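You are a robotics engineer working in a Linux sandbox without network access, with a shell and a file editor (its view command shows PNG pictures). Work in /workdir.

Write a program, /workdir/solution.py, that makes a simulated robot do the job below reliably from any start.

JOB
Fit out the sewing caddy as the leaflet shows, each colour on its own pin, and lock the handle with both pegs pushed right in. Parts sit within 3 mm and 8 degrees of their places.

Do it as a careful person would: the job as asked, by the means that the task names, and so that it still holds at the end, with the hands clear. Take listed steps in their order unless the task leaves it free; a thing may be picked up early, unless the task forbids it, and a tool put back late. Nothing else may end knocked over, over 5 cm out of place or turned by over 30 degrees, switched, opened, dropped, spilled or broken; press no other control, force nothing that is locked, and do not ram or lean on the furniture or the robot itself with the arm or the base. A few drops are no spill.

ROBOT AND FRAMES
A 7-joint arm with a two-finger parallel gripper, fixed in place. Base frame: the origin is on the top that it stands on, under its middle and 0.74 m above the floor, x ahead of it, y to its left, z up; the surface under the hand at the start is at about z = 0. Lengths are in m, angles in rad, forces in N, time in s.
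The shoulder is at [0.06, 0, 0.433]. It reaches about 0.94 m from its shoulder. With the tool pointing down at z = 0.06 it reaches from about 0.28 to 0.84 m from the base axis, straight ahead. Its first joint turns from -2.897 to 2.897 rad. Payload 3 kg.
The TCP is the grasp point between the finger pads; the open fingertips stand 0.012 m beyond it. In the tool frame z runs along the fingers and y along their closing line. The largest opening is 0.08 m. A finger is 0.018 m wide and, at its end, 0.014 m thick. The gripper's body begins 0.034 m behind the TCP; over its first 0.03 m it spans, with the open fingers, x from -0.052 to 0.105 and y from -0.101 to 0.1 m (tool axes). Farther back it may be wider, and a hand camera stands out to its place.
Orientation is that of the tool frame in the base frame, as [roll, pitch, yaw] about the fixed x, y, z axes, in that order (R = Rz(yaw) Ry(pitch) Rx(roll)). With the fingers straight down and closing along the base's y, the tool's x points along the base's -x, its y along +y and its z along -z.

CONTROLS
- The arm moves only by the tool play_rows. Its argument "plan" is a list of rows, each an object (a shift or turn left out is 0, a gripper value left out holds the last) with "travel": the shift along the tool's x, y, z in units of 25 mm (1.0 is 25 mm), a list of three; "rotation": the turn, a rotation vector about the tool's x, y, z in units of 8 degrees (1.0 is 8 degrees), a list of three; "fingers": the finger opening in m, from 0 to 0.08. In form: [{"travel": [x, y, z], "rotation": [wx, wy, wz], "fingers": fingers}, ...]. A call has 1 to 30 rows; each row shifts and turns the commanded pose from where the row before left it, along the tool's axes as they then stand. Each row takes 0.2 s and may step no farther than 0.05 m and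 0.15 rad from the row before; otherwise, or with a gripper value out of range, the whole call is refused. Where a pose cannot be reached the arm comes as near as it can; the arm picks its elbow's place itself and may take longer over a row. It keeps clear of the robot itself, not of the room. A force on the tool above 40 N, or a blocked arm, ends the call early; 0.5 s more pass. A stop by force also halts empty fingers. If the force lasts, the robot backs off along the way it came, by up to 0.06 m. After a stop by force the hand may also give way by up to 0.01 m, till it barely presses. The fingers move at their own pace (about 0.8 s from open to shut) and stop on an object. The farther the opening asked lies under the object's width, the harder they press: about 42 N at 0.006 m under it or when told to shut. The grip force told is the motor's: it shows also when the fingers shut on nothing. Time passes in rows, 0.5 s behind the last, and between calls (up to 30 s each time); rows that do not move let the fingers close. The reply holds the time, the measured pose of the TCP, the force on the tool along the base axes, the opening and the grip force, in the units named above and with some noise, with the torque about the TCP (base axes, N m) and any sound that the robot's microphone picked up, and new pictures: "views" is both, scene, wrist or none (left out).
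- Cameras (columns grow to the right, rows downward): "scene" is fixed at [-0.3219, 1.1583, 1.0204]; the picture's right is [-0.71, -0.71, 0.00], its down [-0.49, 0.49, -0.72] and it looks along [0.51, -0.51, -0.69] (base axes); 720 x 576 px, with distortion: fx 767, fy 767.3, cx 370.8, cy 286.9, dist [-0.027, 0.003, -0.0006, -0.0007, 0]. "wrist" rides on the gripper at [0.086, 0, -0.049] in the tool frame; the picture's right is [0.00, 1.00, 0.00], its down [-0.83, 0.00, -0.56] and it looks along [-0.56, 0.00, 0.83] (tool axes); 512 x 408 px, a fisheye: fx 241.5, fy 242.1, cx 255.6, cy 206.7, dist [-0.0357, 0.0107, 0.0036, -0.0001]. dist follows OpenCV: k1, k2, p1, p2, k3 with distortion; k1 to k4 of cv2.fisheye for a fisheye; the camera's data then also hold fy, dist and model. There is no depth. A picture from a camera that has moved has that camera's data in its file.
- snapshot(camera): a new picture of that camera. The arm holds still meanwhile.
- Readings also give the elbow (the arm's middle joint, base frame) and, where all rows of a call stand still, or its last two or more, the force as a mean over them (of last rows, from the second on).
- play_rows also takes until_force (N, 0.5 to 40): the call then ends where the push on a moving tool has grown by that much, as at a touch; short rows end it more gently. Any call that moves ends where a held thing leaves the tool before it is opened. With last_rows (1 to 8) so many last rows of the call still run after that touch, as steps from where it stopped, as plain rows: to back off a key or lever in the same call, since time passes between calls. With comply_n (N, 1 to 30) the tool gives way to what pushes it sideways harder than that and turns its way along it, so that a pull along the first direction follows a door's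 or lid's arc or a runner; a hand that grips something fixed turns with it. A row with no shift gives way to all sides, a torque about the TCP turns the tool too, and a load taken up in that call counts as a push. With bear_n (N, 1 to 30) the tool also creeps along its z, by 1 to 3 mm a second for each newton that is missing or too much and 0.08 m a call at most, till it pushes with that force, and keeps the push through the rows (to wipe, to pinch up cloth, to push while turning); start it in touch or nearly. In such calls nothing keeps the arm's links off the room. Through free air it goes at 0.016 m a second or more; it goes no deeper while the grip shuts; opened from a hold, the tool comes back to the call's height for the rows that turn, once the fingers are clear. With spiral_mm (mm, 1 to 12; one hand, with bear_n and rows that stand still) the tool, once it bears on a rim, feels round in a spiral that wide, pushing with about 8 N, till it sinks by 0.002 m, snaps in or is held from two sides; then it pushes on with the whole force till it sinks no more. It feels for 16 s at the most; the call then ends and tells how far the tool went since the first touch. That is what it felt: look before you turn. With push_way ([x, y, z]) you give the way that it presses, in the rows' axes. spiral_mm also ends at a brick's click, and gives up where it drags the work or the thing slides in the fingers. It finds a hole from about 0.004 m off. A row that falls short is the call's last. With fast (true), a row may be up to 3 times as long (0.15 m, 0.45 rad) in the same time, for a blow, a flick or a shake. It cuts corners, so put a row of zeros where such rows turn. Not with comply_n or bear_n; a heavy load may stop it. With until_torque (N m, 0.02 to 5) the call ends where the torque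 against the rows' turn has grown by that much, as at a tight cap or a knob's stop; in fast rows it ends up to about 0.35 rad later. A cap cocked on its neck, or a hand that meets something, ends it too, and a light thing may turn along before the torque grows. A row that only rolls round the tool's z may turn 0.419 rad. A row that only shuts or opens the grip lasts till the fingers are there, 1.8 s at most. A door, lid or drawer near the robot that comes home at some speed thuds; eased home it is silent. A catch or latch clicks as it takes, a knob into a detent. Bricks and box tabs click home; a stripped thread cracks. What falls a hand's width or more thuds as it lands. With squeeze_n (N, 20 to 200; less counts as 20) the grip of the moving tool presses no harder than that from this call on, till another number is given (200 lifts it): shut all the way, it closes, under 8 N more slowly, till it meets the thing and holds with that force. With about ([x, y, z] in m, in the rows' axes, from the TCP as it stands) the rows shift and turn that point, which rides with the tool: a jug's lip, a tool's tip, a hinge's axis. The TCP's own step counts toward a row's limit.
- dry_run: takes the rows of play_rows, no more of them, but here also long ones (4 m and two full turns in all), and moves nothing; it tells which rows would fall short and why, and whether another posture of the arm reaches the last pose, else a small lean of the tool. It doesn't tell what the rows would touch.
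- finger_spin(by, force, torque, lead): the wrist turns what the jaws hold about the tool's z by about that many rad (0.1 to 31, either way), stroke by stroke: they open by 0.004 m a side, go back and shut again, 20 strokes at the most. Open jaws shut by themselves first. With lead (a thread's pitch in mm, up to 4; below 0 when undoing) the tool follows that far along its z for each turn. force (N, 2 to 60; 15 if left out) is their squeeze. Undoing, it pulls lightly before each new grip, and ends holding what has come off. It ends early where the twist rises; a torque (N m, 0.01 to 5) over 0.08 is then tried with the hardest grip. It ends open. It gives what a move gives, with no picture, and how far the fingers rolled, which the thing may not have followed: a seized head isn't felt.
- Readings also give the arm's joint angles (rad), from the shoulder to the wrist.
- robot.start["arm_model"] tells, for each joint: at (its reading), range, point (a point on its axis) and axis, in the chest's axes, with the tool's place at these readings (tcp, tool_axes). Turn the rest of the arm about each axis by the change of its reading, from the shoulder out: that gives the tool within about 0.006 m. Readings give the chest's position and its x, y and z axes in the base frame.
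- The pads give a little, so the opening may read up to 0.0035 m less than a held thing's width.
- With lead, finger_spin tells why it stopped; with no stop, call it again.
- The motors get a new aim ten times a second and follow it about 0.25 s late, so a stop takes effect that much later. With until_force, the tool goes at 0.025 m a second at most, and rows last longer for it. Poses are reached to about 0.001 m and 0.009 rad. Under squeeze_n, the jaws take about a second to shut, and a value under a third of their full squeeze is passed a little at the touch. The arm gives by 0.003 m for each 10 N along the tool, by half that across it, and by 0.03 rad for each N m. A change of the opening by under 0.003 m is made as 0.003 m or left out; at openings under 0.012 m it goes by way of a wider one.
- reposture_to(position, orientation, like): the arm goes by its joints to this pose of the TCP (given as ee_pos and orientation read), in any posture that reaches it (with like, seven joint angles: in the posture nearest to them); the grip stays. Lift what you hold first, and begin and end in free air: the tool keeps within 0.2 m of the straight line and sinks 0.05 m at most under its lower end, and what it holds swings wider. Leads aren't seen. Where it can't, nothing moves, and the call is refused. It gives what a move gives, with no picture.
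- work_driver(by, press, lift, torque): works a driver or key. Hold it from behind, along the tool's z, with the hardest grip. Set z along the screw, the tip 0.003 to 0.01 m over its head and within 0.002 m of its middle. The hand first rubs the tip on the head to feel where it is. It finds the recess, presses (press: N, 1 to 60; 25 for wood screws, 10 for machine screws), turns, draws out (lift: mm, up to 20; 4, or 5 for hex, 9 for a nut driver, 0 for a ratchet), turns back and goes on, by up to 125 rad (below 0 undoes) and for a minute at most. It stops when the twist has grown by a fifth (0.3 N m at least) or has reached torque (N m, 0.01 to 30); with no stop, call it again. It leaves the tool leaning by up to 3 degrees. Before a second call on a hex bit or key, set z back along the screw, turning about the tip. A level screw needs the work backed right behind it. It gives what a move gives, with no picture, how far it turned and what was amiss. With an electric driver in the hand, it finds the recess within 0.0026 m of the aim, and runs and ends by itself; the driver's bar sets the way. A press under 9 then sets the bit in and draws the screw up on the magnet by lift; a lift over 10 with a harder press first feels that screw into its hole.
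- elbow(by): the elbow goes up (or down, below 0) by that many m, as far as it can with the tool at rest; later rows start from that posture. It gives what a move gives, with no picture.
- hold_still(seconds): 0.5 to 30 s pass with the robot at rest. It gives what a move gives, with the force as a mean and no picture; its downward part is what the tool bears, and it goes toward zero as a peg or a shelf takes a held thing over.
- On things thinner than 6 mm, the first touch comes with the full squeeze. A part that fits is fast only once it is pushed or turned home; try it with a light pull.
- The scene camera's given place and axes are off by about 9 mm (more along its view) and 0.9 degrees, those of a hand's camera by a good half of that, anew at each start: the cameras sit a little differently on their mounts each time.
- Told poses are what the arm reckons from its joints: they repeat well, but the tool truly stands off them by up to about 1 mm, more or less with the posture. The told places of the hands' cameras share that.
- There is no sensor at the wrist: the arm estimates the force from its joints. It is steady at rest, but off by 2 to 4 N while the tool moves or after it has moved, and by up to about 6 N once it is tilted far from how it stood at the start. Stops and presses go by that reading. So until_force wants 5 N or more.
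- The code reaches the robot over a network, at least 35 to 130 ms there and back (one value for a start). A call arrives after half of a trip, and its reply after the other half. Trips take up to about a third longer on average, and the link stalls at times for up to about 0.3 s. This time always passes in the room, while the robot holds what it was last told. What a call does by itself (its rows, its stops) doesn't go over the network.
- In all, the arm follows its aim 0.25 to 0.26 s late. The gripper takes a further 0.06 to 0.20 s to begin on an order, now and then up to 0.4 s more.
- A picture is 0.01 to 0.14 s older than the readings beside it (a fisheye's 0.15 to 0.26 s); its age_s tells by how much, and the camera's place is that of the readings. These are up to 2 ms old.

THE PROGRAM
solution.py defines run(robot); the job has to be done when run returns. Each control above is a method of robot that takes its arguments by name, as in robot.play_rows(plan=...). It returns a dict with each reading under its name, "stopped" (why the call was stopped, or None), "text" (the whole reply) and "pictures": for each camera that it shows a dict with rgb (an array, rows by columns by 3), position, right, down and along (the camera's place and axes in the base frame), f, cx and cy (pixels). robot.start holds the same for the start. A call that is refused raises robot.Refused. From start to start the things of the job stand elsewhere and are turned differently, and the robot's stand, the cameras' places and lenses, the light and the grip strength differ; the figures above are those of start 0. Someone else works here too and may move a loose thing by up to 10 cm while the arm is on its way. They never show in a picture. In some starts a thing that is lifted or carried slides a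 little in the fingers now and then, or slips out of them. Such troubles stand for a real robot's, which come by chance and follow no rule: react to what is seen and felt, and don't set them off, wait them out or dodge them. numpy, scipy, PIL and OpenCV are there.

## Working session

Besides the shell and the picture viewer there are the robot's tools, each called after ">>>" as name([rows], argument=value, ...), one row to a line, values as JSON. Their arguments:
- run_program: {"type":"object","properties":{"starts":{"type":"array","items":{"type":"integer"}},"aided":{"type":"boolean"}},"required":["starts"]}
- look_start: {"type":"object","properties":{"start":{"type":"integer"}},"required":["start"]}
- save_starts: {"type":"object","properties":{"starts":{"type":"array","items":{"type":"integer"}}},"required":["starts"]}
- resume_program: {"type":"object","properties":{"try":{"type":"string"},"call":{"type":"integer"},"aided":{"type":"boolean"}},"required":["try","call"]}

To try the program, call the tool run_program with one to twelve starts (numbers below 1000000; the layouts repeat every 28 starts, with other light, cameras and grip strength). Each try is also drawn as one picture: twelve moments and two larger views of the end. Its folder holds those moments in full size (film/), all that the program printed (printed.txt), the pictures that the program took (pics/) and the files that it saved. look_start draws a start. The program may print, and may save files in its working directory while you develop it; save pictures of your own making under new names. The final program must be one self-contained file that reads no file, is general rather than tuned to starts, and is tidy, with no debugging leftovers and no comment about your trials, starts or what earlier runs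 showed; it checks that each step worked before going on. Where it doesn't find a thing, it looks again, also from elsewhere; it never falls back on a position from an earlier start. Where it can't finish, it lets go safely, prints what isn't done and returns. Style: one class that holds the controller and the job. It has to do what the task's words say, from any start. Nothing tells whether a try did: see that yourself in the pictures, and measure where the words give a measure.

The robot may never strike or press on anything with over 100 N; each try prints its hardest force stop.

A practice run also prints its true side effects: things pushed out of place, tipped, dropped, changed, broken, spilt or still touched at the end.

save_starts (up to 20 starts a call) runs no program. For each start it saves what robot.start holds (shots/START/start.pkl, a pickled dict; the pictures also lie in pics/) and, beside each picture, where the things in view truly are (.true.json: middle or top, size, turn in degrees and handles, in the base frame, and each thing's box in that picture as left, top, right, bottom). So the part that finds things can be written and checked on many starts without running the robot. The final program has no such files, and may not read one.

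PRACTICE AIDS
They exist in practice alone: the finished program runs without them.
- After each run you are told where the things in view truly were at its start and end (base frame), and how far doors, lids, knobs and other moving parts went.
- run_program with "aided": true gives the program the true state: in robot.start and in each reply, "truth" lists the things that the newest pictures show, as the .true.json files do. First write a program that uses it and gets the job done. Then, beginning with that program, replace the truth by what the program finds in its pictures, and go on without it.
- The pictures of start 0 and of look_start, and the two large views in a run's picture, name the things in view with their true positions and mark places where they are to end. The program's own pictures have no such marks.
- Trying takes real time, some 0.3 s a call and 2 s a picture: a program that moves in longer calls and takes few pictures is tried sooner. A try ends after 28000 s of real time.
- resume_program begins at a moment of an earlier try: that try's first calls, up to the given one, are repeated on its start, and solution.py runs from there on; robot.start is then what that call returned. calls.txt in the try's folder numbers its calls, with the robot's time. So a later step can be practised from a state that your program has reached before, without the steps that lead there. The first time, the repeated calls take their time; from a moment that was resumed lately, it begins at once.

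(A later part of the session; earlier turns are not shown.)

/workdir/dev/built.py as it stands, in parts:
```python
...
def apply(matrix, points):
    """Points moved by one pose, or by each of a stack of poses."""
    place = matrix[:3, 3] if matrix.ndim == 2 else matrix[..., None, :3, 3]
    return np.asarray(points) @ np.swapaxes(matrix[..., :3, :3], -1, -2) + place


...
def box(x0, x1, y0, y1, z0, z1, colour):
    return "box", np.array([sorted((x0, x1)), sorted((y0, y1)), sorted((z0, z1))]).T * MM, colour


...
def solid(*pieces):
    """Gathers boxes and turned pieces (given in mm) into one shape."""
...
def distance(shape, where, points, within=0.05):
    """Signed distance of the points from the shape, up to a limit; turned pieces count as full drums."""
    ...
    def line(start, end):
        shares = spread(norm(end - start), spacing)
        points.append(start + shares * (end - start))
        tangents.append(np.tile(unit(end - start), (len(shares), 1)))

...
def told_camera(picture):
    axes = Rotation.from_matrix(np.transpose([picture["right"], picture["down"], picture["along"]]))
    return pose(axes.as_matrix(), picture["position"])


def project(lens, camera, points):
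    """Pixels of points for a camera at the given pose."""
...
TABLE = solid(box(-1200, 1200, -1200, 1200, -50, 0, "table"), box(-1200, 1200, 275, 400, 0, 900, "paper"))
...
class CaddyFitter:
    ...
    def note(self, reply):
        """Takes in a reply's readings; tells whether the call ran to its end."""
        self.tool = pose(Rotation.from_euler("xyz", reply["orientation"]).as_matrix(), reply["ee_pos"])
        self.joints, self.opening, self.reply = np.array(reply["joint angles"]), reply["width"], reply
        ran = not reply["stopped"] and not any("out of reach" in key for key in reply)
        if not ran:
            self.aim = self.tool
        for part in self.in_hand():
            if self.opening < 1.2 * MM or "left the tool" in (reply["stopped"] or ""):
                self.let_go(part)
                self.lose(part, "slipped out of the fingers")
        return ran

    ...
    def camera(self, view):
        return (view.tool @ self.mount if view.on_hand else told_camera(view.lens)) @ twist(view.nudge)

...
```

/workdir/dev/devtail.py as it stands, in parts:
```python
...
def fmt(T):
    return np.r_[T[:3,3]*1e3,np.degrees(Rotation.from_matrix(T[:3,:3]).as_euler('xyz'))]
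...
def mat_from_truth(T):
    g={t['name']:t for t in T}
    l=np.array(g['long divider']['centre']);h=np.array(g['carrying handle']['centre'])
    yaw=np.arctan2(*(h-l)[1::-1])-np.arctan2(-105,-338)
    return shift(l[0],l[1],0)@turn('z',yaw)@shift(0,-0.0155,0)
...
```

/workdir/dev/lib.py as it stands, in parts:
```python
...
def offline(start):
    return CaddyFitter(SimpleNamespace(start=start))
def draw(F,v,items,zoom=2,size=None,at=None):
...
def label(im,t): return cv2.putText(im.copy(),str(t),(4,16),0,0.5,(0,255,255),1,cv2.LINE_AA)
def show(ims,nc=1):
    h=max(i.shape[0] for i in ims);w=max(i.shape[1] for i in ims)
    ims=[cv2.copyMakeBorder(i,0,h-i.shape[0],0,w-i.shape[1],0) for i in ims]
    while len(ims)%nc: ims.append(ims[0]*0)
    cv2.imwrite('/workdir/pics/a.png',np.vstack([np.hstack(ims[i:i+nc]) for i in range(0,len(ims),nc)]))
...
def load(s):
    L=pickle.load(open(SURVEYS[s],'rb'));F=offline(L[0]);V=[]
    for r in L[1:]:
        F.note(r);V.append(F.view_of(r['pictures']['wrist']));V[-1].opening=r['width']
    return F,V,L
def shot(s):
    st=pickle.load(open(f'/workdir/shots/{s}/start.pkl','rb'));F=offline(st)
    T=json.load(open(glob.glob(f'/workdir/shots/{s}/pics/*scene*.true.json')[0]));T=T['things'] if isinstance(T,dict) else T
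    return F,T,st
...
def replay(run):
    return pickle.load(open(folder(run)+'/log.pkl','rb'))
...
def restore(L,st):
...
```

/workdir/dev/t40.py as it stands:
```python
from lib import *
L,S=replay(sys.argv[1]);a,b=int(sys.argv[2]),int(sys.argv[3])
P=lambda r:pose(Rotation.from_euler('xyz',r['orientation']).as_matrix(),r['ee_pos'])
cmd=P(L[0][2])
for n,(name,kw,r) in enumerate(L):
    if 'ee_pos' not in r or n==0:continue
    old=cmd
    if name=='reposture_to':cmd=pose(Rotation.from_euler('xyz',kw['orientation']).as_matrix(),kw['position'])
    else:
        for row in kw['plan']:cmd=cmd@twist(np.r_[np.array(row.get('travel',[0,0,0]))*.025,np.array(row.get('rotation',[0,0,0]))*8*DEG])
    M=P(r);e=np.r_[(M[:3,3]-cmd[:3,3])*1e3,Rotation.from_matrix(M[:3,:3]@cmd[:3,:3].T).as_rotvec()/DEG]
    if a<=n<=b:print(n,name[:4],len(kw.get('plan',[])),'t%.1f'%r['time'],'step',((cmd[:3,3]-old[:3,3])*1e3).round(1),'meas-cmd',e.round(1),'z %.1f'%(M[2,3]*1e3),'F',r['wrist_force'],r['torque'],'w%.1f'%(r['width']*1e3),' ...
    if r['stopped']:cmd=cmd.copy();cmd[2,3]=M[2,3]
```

View /workdir/pics/a.png

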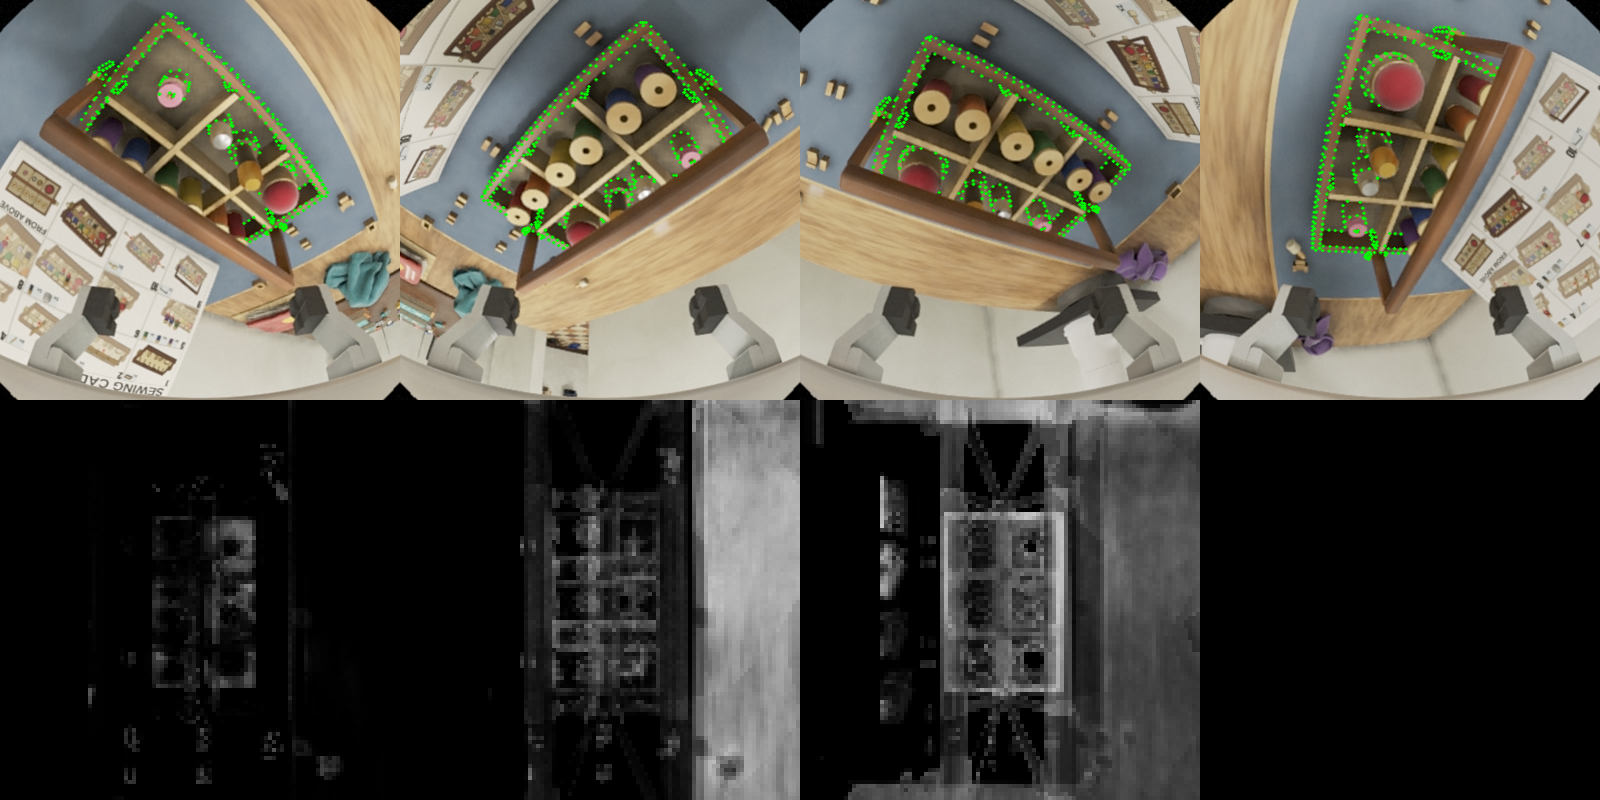

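```bash
cd /workdir/runs; sed -n '/== long/,/== cross/p' 028_start203/trace.txt | cut -c1-150 | grep -v "track caddy" | head -40; sed -n '/== thimble/,$p' 028_start203/trace.txt | cut -c1-170 | head -44
```

```text
== long divider #32 t58 s2
  plan long divider cpu 2 cost 2.7 hold [  0.   0.  35. 180.   0.   0.] pick cost 2.7 tilt 7 errand 0.0
  take long divider #32 t58 s3
    track long divider  0.62 err[-0.1  0.3 -0. ] tilt 1/0 dyaw -0.1 s4
      #40 play_rows stopped in row 8: the held thing left the tool; the commanded pose is   F [-1.8, 1.5, -0.6]
    LOSE long divider slipped out of the fingers #40 t103 s5
  recover #40 t103
== long divider #42 t107 s6
  search long divider #42 t107 s7
    found s8 cpu 3
      long divider 0.34 err[-268.9  161.2   -0.8] tilt 1/0 dyaw -0.5
  plan long divider cpu 1 cost 0.5 hold [  0.   0.  35. 180. -10.   0.] pick cost 0.3 tilt 9 errand 0.0
  take long divider #55 t133 s9
    track long divider  0.73 err[-269.9  160.6   -0.8] tilt 1/0 dyaw -0.2 s10
    LOSE long divider did not come between the fingers #62 t153 s11
  recover #62 t153
== long divider #64 t157 s12
  search long divider #64 t157 s13
    found s14 cpu 3
      long divider 0.52 err[-0.9 -0.4 -0.7] tilt 2/0 dyaw 0.3
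  plan long divider cpu 3 cost 8.1 hold [  0.   0.  38. 180.   0.   0.] pick cost 5.0 tilt 4 errand 0.0
  plan long divider cpu 3 cost 7.9 hold [ 22.   0.  38. 180.   0.   0.] pick cost 4.1 tilt 4 errand 0.0
  take long divider #78 t181 s15
    track long divider  0.62 err[-0.6  0.7 -0.7] tilt 0/0 dyaw -0.0 s16
    width 5.1 force 36.6
  insert long divider #86 t210 s17
    track long divider held 0.62 err[-0.8  0.2 -0.1] tilt 1/0 dyaw 0.1 s19
    track long divider held 0.62 err[-0.  -0.8  1. ] tilt 0/0 dyaw 0.1 s21
      #95 play_rows stopped in row 14: the force on the tool changed by as much as was ask  F [0.9, -3.4, 4.0]
      #97 play_rows stopped in row 5: the force on the tool changed by as much as was aske  F [-0.7, 0.8, 1.5]
    release #97 t241 off [0.1 1.2 0.2] F [-0.7, 0.8, 1.5]
    seat long divider 0.59 [0.5 0.1 0.2] err[ 0.3 -0.2  0.1] tilt 0/0 dyaw -0.1 s23
  -> True cpu 24
== cross divider #103 t254 s24
== thimble #369 t875 s137
  search thimble #369 t875 s138
    found s139 cpu 3
      thimble 0.43 err[-0.7 -0.3 -0. ] tilt 90/92
  plan thimble cpu 2 None
  plan thimble cpu 17 cost 15.2 hold [  6.   0.  17. 180.  45.   0.] pick cost 4.3 tilt 45 errand 8.5
  take thimble #384 t906 s140
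    track thimble  0.00 err[-53.3  91.5  -0. ] tilt 90/92 s141
    LOSE thimble is not where it had been #389 t943 s142
  recover #389 t943
== thimble #391 t947 s143
  search thimble #391 t947 s144
    found s145 cpu 10
      thimble 0.41 err[-0.1 -1.1 -0.9] tilt 94/92
  plan thimble cpu 1 None
  plan thimble cpu 42 cost 16.6 hold [ -8.   0.  14. 180. -70.   0.] pick cost 2.0 tilt 24 errand 10.5
  take thimble #404 t972 s146
    track thimble  0.41 err[-1.4 -1.3 -0.6] tilt 94/92 s147
    width 19.2 force 37.3
  set_down thimble #412 t1023 s148
      #413 play_rows stopped in row 10: the held thing left the tool; the commanded pose is  F [-0.6, -1.0, -0.5]
    LOSE thimble slipped out of the fingers #413 t1028 s149
  recover #413 t1028
== thimble #413 t1028 s150
  search thimble #413 t1028 s151
    found s152 cpu 8
      thimble 0.00 none
    found s153 cpu 13
      thimble 0.00 none
    FAIL the thimble is not to be seen
  recover #458 t1126
== thimble #458 t1126 s154
  search thimble #458 t1126 s155
    found s156 cpu 9
      thimble 0.00 none
    found s157 cpu 18
      thimble 0.00 none
    FAIL the thimble is not to be seen
  recover #503 t1232
== thimble #503 t1232 s158
  search thimble #503 t1232 s159
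    found s160 cpu 7
      thimble 0.00 none
    found s161 cpu 13
```

```bash
cd /workdir/dev; grep -l "slipped" ../runs/*/trace.txt; sed -n '/== yellow/,/== green/p' ../runs/028_start203/trace.txt | cut -c1-150 | grep -v "track caddy" | head -14; python t40.py 028_203 410 414 | cut -c1-150; python - <<'E'
from lib import *
L,S=replay('028_203')
F,V,it=restore(L,S[152]);p=F.parts[10];print(fmt(p.last),len(V))
T=np.array([.33,-.224,.01])
show([cv2.circle(draw(F,v,[],1),tuple(project(v.lens,F.camera(v),T).astype(int)),14,(0,255,0),1) for v in V],4)
E
```

```text
../runs/027_start21/trace.txt
../runs/028_start203/trace.txt
== yellow reel #217 t527 s72
  plan yellow reel cpu 0 cost 0.0 hold [  0.   0.  42. 180.   0.   0.] pick cost 0.0 tilt 0 errand 0.0
  take yellow reel #217 t527 s73
    track yellow reel  0.72 err[-0.   0.4 -0.1] tilt 180/0 s74
    width 29.0 force 36.9
  insert yellow reel #226 t547 s75
      #227 play_rows stopped in row 4: the held thing left the tool; the commanded pose is   F [0.5, 0.5, -0.9]
    LOSE yellow reel slipped out of the fingers #227 t551 s76
  recover #227 t551
== yellow reel #227 t551 s77
  search yellow reel #227 t551 s78
    found s79 cpu 3
      yellow reel 0.67 err[-0.6  0.3 -0.1] tilt 180/0
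  plan yellow reel cpu 0 cost 0.4 hold [  0.   0.  42. 180.   0.   0.] pick cost 0.1 tilt 0 errand 0.0
410 play 19 t1018.6 step [-12.3  -4.9 -29.7] meas-cmd [ 0.3  0.3 -0.1 -0.  -0.1 -0.2] z 17.5 F [-0.6, 0.2, 0.0] [-0.05, 0.01, 0.01] w27.1 
411 play 1 t1019.6 step [0. 0. 0.] meas-cmd [ 0.3  0.3 -0.2 -0.  -0.1 -0.2] z 17.4 F [-0.5, 0.2, 0.0] [-0.04, 0.01, 0.01] w19.2 
412 play 13 t1022.8 step [ 0.  0. 36.] meas-cmd [ 0.3 -0.2 -0.3 -0.  -0.1 -0.2] z 53.3 F [-1.2, -1.9, 0.6] [0.05, -0.12, -0.18] w19.2 
413 play 12 t1028.4 step [  0.3  -0.2 276.4] meas-cmd [  0.4   0.1 -54.7   0.   -0.1  -0. ] z 275.3 F [-0.6, -1.0, -0.5] [0.02, -0.07, -0.06] w0.0 STO
414 play 1 t1029.8 step [0. 0. 0.] meas-cmd [ 0.5  0.3 -0.1  0.1  0.  -0. ] z 275.2 F [-0.8, -0.2, -0.2] [-0.05, -0.11, -0.01] w80.0 
[ 425.27 -122.74  268.06  178.78   86.09 -159.49] 4
```

View /workdir/pics/a.png

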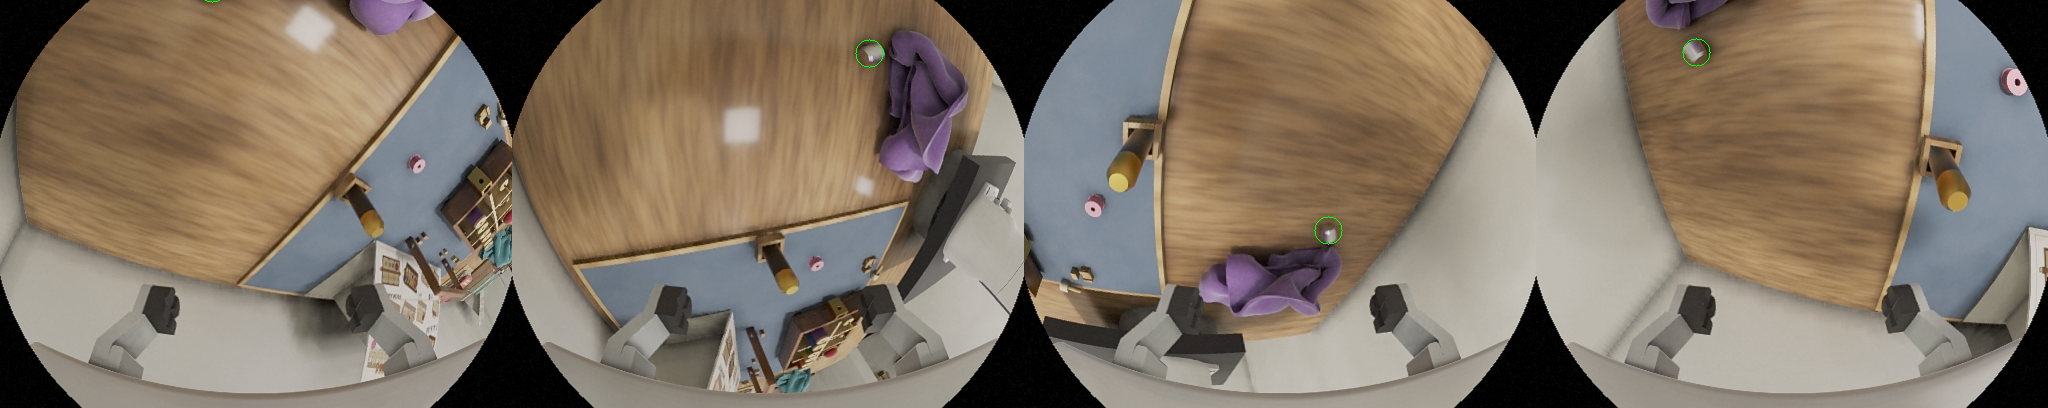

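```bash
cd /workdir/dev; cat > t76.py <<'E'
from lib import *
ims=[]
for n in (119,100,102,110):
    F,T,st=shot(n);M=mat_from_truth(T);p=st['pictures']['scene']
    X,Y=np.meshgrid(np.arange(-.9,1.0,.0025),np.arange(.4,-.7,-.0025));P=apply(M,np.dstack([X,Y,0*X]).reshape(-1,3)).reshape(X.shape+(3,))
    uv=project(p,told_camera(p),P).astype(np.float32);im=cv2.remap(np.ascontiguousarray(p['rgb'][...,::-1]),uv,None,1)
    for x in range(-800,1000,200):cv2.putText(im,str(x),(int((x+900)/2.5),435),0,.4,(0,255,255));cv2.line(im,(int((x+900)/2.5),0),(int((x+900)/2.5),440),(0,255,255))
    for y in range(-600,400,200):cv2.putText(im,str(y),(0,int((400-y)/2.5)),0,.4,(0,255,255));cv2.line(im,(0,int((400-y)/2.5)),(760,int((400-y)/2.5)),(0,255,255))
    ims.append(label(im,'%d %s'%(n,fmt(M).round())))
show(ims,2)
E
python t76.py
```

```text
(no output)
```

View /workdir/pics/a.png

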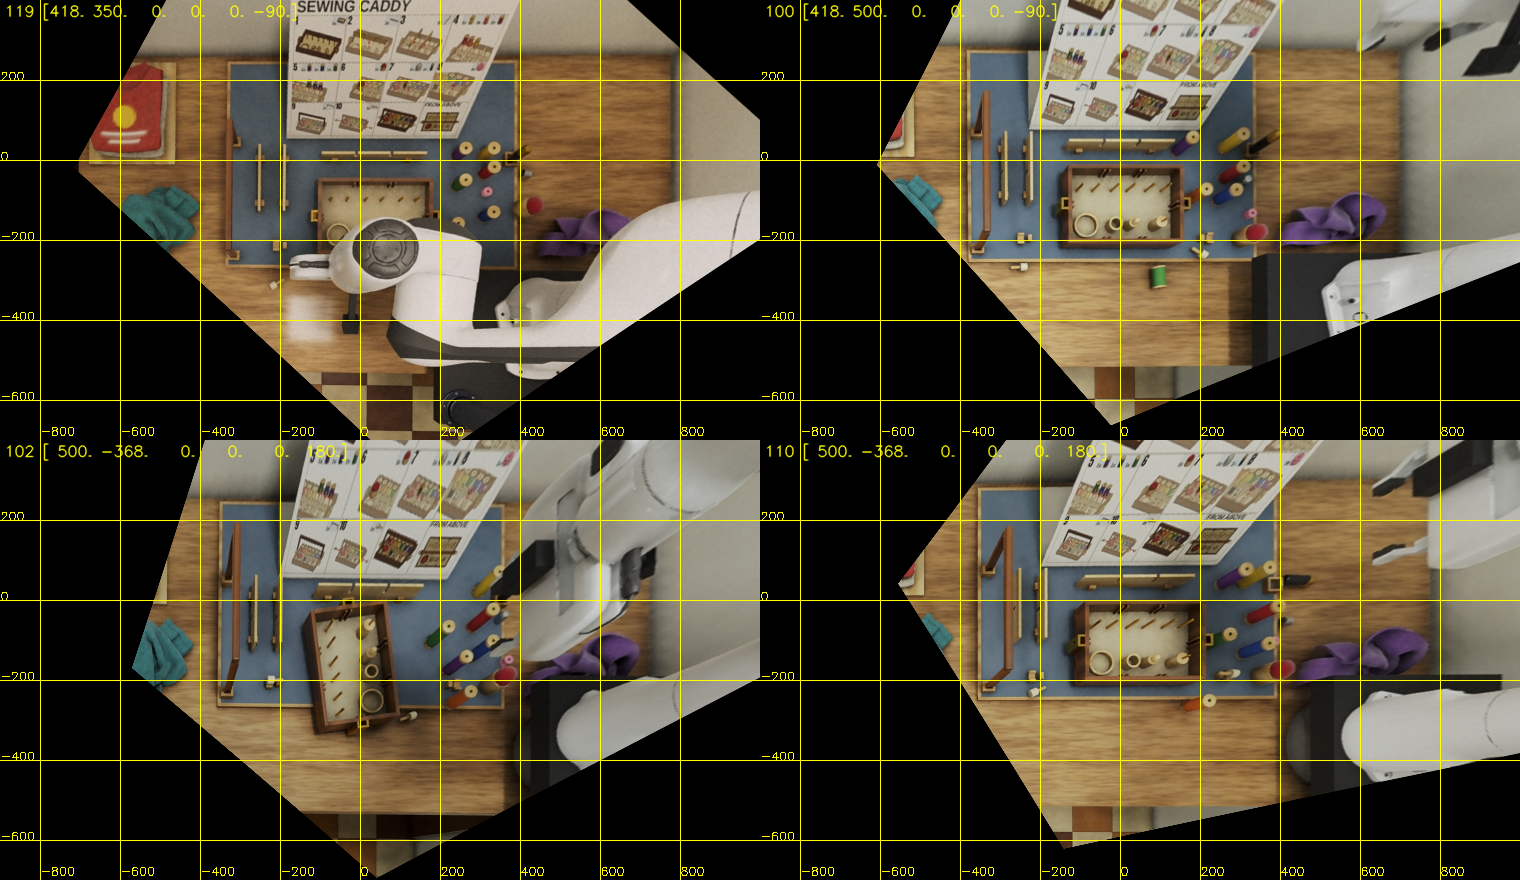

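```bash
cd /workdir/dev; ls -l --time-style=full-iso ../runs/028_start*/{trace.txt,film.png,calls.txt} | awk '{print $7,$9}'; ls -l --time-style=full-iso /tmp/f0.txt /tmp/f1.txt| awk '{print $7,$9}'; tail -qn1 ../runs/028_start*/trace.txt; cat > t77.py <<'E'
from lib import *
L,S=replay('028_203');F,V,it=restore(L,S[152]);M=F.mat.pose;ims=[]
for v in V:
    X,Y=np.meshgrid(np.arange(.4,.85,.001),np.arange(.35,-.3,-.001));P=apply(M,np.dstack([X,Y,0*X]).reshape(-1,3)).reshape(X.shape+(3,))
    uv=project(v.lens,F.camera(v),P).astype(np.float32);im=cv2.remap(np.ascontiguousarray(v.lens['rgb'][...,::-1]),uv,None,1)
    for x in (650,700,750):cv2.line(im,(x-400,0),(x-400,650),(0,255,255))
    cv2.line(im,(0,350-275),(450,350-275),(0,255,255))
    ims.append(im)
show(ims,4)
W=solid(box(720,900,-1200,1200,0,900,'paper'))
for n in list(range(32))+list(range(100,120)):
    F,T,st=shot(n);M=mat_from_truth(T);d=distance(W,M,apply(F.tool,F.palm_points),.5).min();b=distance(TABLE,M,apply(F.tool,F.palm_points),.5).min()
    if min(d,b)<.08:print(n,'%.0f %.0f'%(d*1e3,b*1e3),end='; ')
E
python t77.py; grep -B6 -A3 -h "FAIL" ../runs/028_start222/trace.txt | cut -c1-220
```

```text
00:00:00.000000000 ../runs/028_start203/calls.txt
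00:00:00.000000000 ../runs/028_start203/film.png
06:29:25.907054526 ../runs/028_start203/trace.txt
00:00:00.000000000 ../runs/028_start208/calls.txt
00:00:00.000000000 ../runs/028_start208/film.png
06:23:08.940373896 ../runs/028_start208/trace.txt
00:00:00.000000000 ../runs/028_start216/calls.txt
00:00:00.000000000 ../runs/028_start216/film.png
06:38:52.631296559 ../runs/028_start216/trace.txt
00:00:00.000000000 ../runs/028_start222/calls.txt
00:00:00.000000000 ../runs/028_start222/film.png
06:28:46.693026088 ../runs/028_start222/trace.txt
06:56:45.096458934 /tmp/f0.txt
06:52:26.752448038 /tmp/f1.txt
END #731 t1819 cpu 646
END #539 t1353 cpu 416
END #686 t1942 cpu 807
END #649 t1683 cpu 518
8 246 12; 10 347 58; 113 302 57; 118 336 68;   plan needle case cpu 3 cost 8.3 hold [  8.   0.  64. 180.  60.   0.] pick cost 2.8 tilt 31 errand 0.0
  plan needle case cpu 3 cost 8.3 hold [  8.   0.  64. 180.  60.   0.] pick cost 2.8 tilt 31 errand 0.0
  take needle case #362 t941 s136
    track needle case  0.42 err[-0.8  0.1 -0.2] tilt 91/90 s137
    width 21.2 force 36.1
  insert needle case #370 t975 s138
    FAIL there is no clear way for the arm
  recover #373 t992
  set_down needle case #373 t992 s139
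      REFUSED reposture_to it found no way there; nothing moved
--
    width 16.0 force 35.9
  insert peg #512 t1356 s195
      #513 play_rows  ['out of reach, approached as far as the arm can'] F [0.0, -0.1, -0.1]
      REFUSED reposture_to it found no way there; nothing moved
      REFUSED reposture_to it found no way there; nothing moved
      REFUSED reposture_to it found no way there; nothing moved
    FAIL the arm cannot take up that posture
  recover #517 t1364
  set_down peg #517 t1364 s196
      REFUSED reposture_to it found no way there; nothing moved
```

View /workdir/pics/a.png

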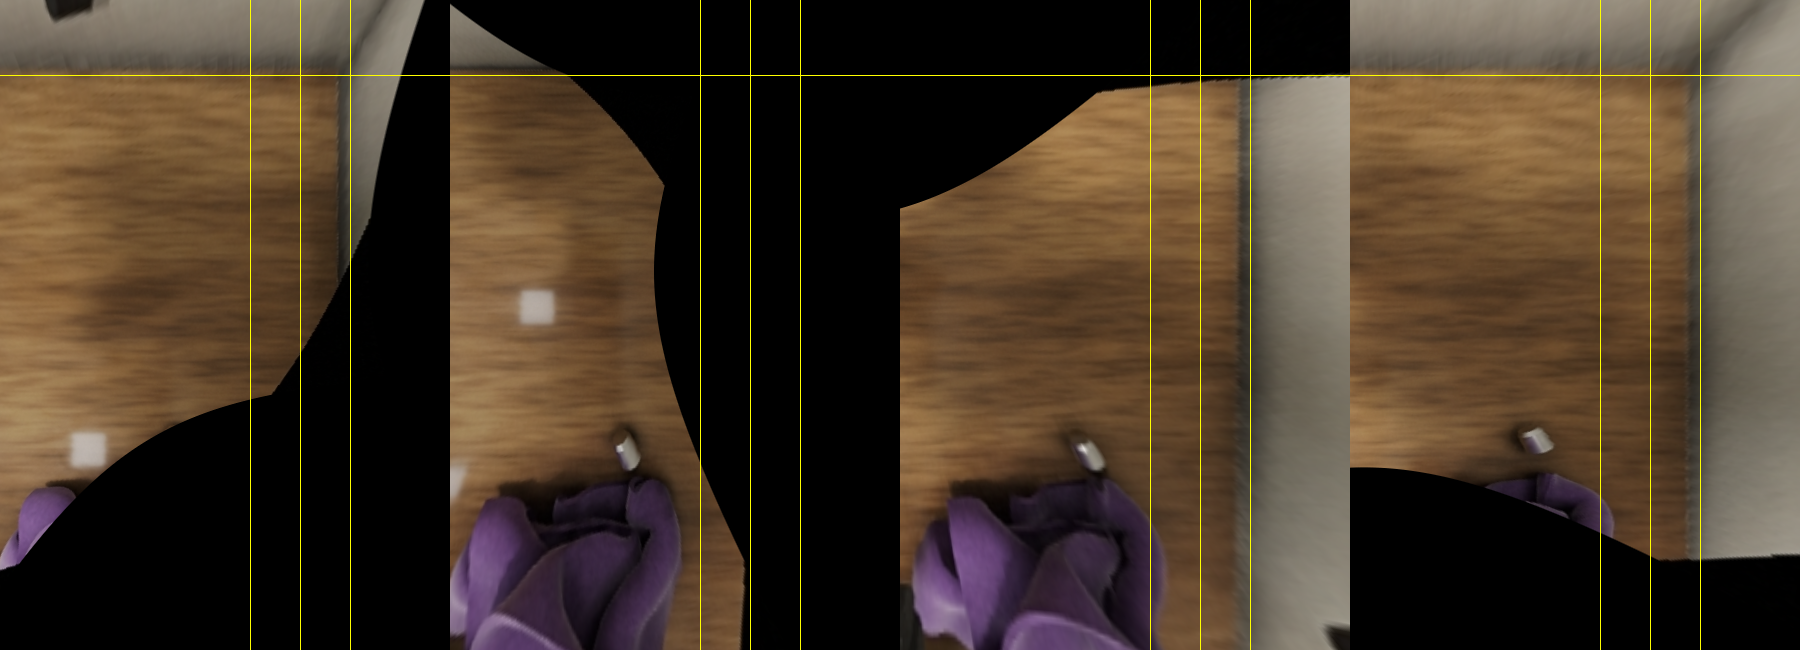

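```bash
cd /workdir/dev; cat > t78.py <<'E'
from lib import *
np.set_printoptions(precision=2)
def dump_(run,a,b):
    L,S=replay(run)
    for n in range(a,b):
        name,kw,r=L[n]
        print(n,name[:4],len(kw.get('plan',[])),np.array(r.get('ee_pos',[])),np.array(r.get('joint angles',[])),[k[:20] for k in r if 'reach' in k or 'refused' in k],np.array(kw.get('like',[])))
dump_('028_222',369,378);print();dump_('028_222',511,522);print();dump_('028_208',330,338)
print(offline(shot(0)[2]).limits.T)
E
python t78.py
```

```text
369 play 1 [ 0.06 -0.39  0.02] [-2.4   0.87  0.6   2.46  0.56  0.1   0.68] [] []
370 play 13 [ 0.06 -0.39  0.05] [-2.42  0.75  0.65  2.52  0.59  0.16  0.7 ] [] []
371 play 9 [ 0.06 -0.39  0.27] [-2.44 -0.13  0.72  2.66  0.87  0.87  0.79] [] []
372 play 2 [ 0.06 -0.39  0.3 ] [-2.42 -0.23  0.69  2.65  0.86  0.97  0.82] [] []
373 play 3 [ 0.11 -0.37  0.3 ] [-2.35 -0.35  0.74  2.73  0.98  0.99  0.84] [] []
374 repo 0 [] [] ['refused'] [-1.47  0.46  0.    2.54  1.57  0.96 -2.98]
375 repo 0 [ 0.19 -0.39  0.25] [-1.98  0.06  0.44  2.64  1.28  0.96 -1.06] [] [-1.91  0.06  0.37  2.64  1.28  0.97 -1.07]
376 repo 0 [ 0.21 -0.36  0.12] [-1.5   0.47  0.03  2.54  1.57  0.95 -2.97] [] [-1.47  0.46  0.    2.54  1.57  0.96 -2.98]
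377 play 3 [ 0.21 -0.36  0.09] [-1.5   0.55  0.02  2.5   1.59  0.95 -3.03] [] []

511 play 1 [ 0.26 -0.16  0.04] [-0.54  0.74 -0.34  2.83 -0.74 -0.47 -3.28] [] []
512 play 13 [ 0.26 -0.17  0.07] [-0.59  0.56 -0.35  2.9  -0.84 -0.36 -3.25] [] []
513 play 11 [ 0.28 -0.19  0.24] [-0.27  0.15 -0.58  2.5  -2.82 -0.58 -1.13] ['out of reach, approa'] []
514 repo 0 [] [] ['refused'] [-0.77  0.15 -0.12  2.64  0.46  0.84  1.85]
515 repo 0 [] [] ['refused'] [-0.52  0.15 -0.35  2.57 -1.18  0.13  0.36]
516 repo 0 [ 0.41 -0.23  0.23] [-0.31  0.15 -0.55  2.55 -1.93 -0.23 -0.46] [] [-0.4   0.15 -0.46  2.54 -2.   -0.22 -0.38]
517 repo 0 [] [] ['refused'] [-0.52  0.15 -0.35  2.57 -1.18  0.13  0.36]
518 repo 0 [] [] ['refused'] [-1.17  0.48 -0.01  2.6  -0.    0.06  0.39]
519 repo 0 [] [] ['refused'] [-0.74  0.32 -0.28  2.58 -0.96 -0.09 -0.03]
520 repo 0 [ 0.4  -0.3   0.21] [-0.5   0.24 -0.45  2.56 -1.48 -0.17 -0.21] [] [-0.53  0.24 -0.42  2.57 -1.45 -0.16 -0.24]
521 repo 0 [ 0.36 -0.36  0.18] [-0.77  0.32 -0.26  2.57 -0.99 -0.08 -0.02] [] [-0.74  0.32 -0.28  2.58 -0.96 -0.09 -0.03]

330 play 1 [0.28 0.34 0.03] [ 1.76  0.89 -0.48  2.58  0.1  -0.33  1.35] [] []
331 play 13 [0.28 0.34 0.06] [ 1.81  0.78 -0.55  2.65  0.1  -0.28  1.31] [] []
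332 play 9 [0.34 0.44 0.24] [ 2.17  0.45 -1.06  2.45  0.07  0.29  1.11] [] []
333 play 2 [0.3  0.46 0.24] [ 2.31  0.47 -1.09  2.45  0.07  0.34  1.21] [] []
334 play 2 [0.25 0.48 0.24] [ 2.41  0.48 -1.1   2.42  0.07  0.4   1.3 ] [] []
335 repo 0 [0.31 0.32 0.09] [ 1.15  0.56  0.01  2.41 -1.32  0.87 -0.22] [] [ 1.15  0.56  0.    2.41 -1.32  0.87 -0.23]
336 play 4 [0.31 0.32 0.05] [ 1.15  0.69  0.    2.34 -1.37  0.85 -0.15] [] []
337 play 2 [0.31 0.32 0.05] [ 1.15  0.69  0.    2.34 -1.37  0.85 -0.15] [] []
[[-2.86 -1.73 -2.86  0.47 -2.86 -0.58 -3.65]
 [ 2.86  1.73  2.86  3.04  2.86  3.12  2.08]]
```

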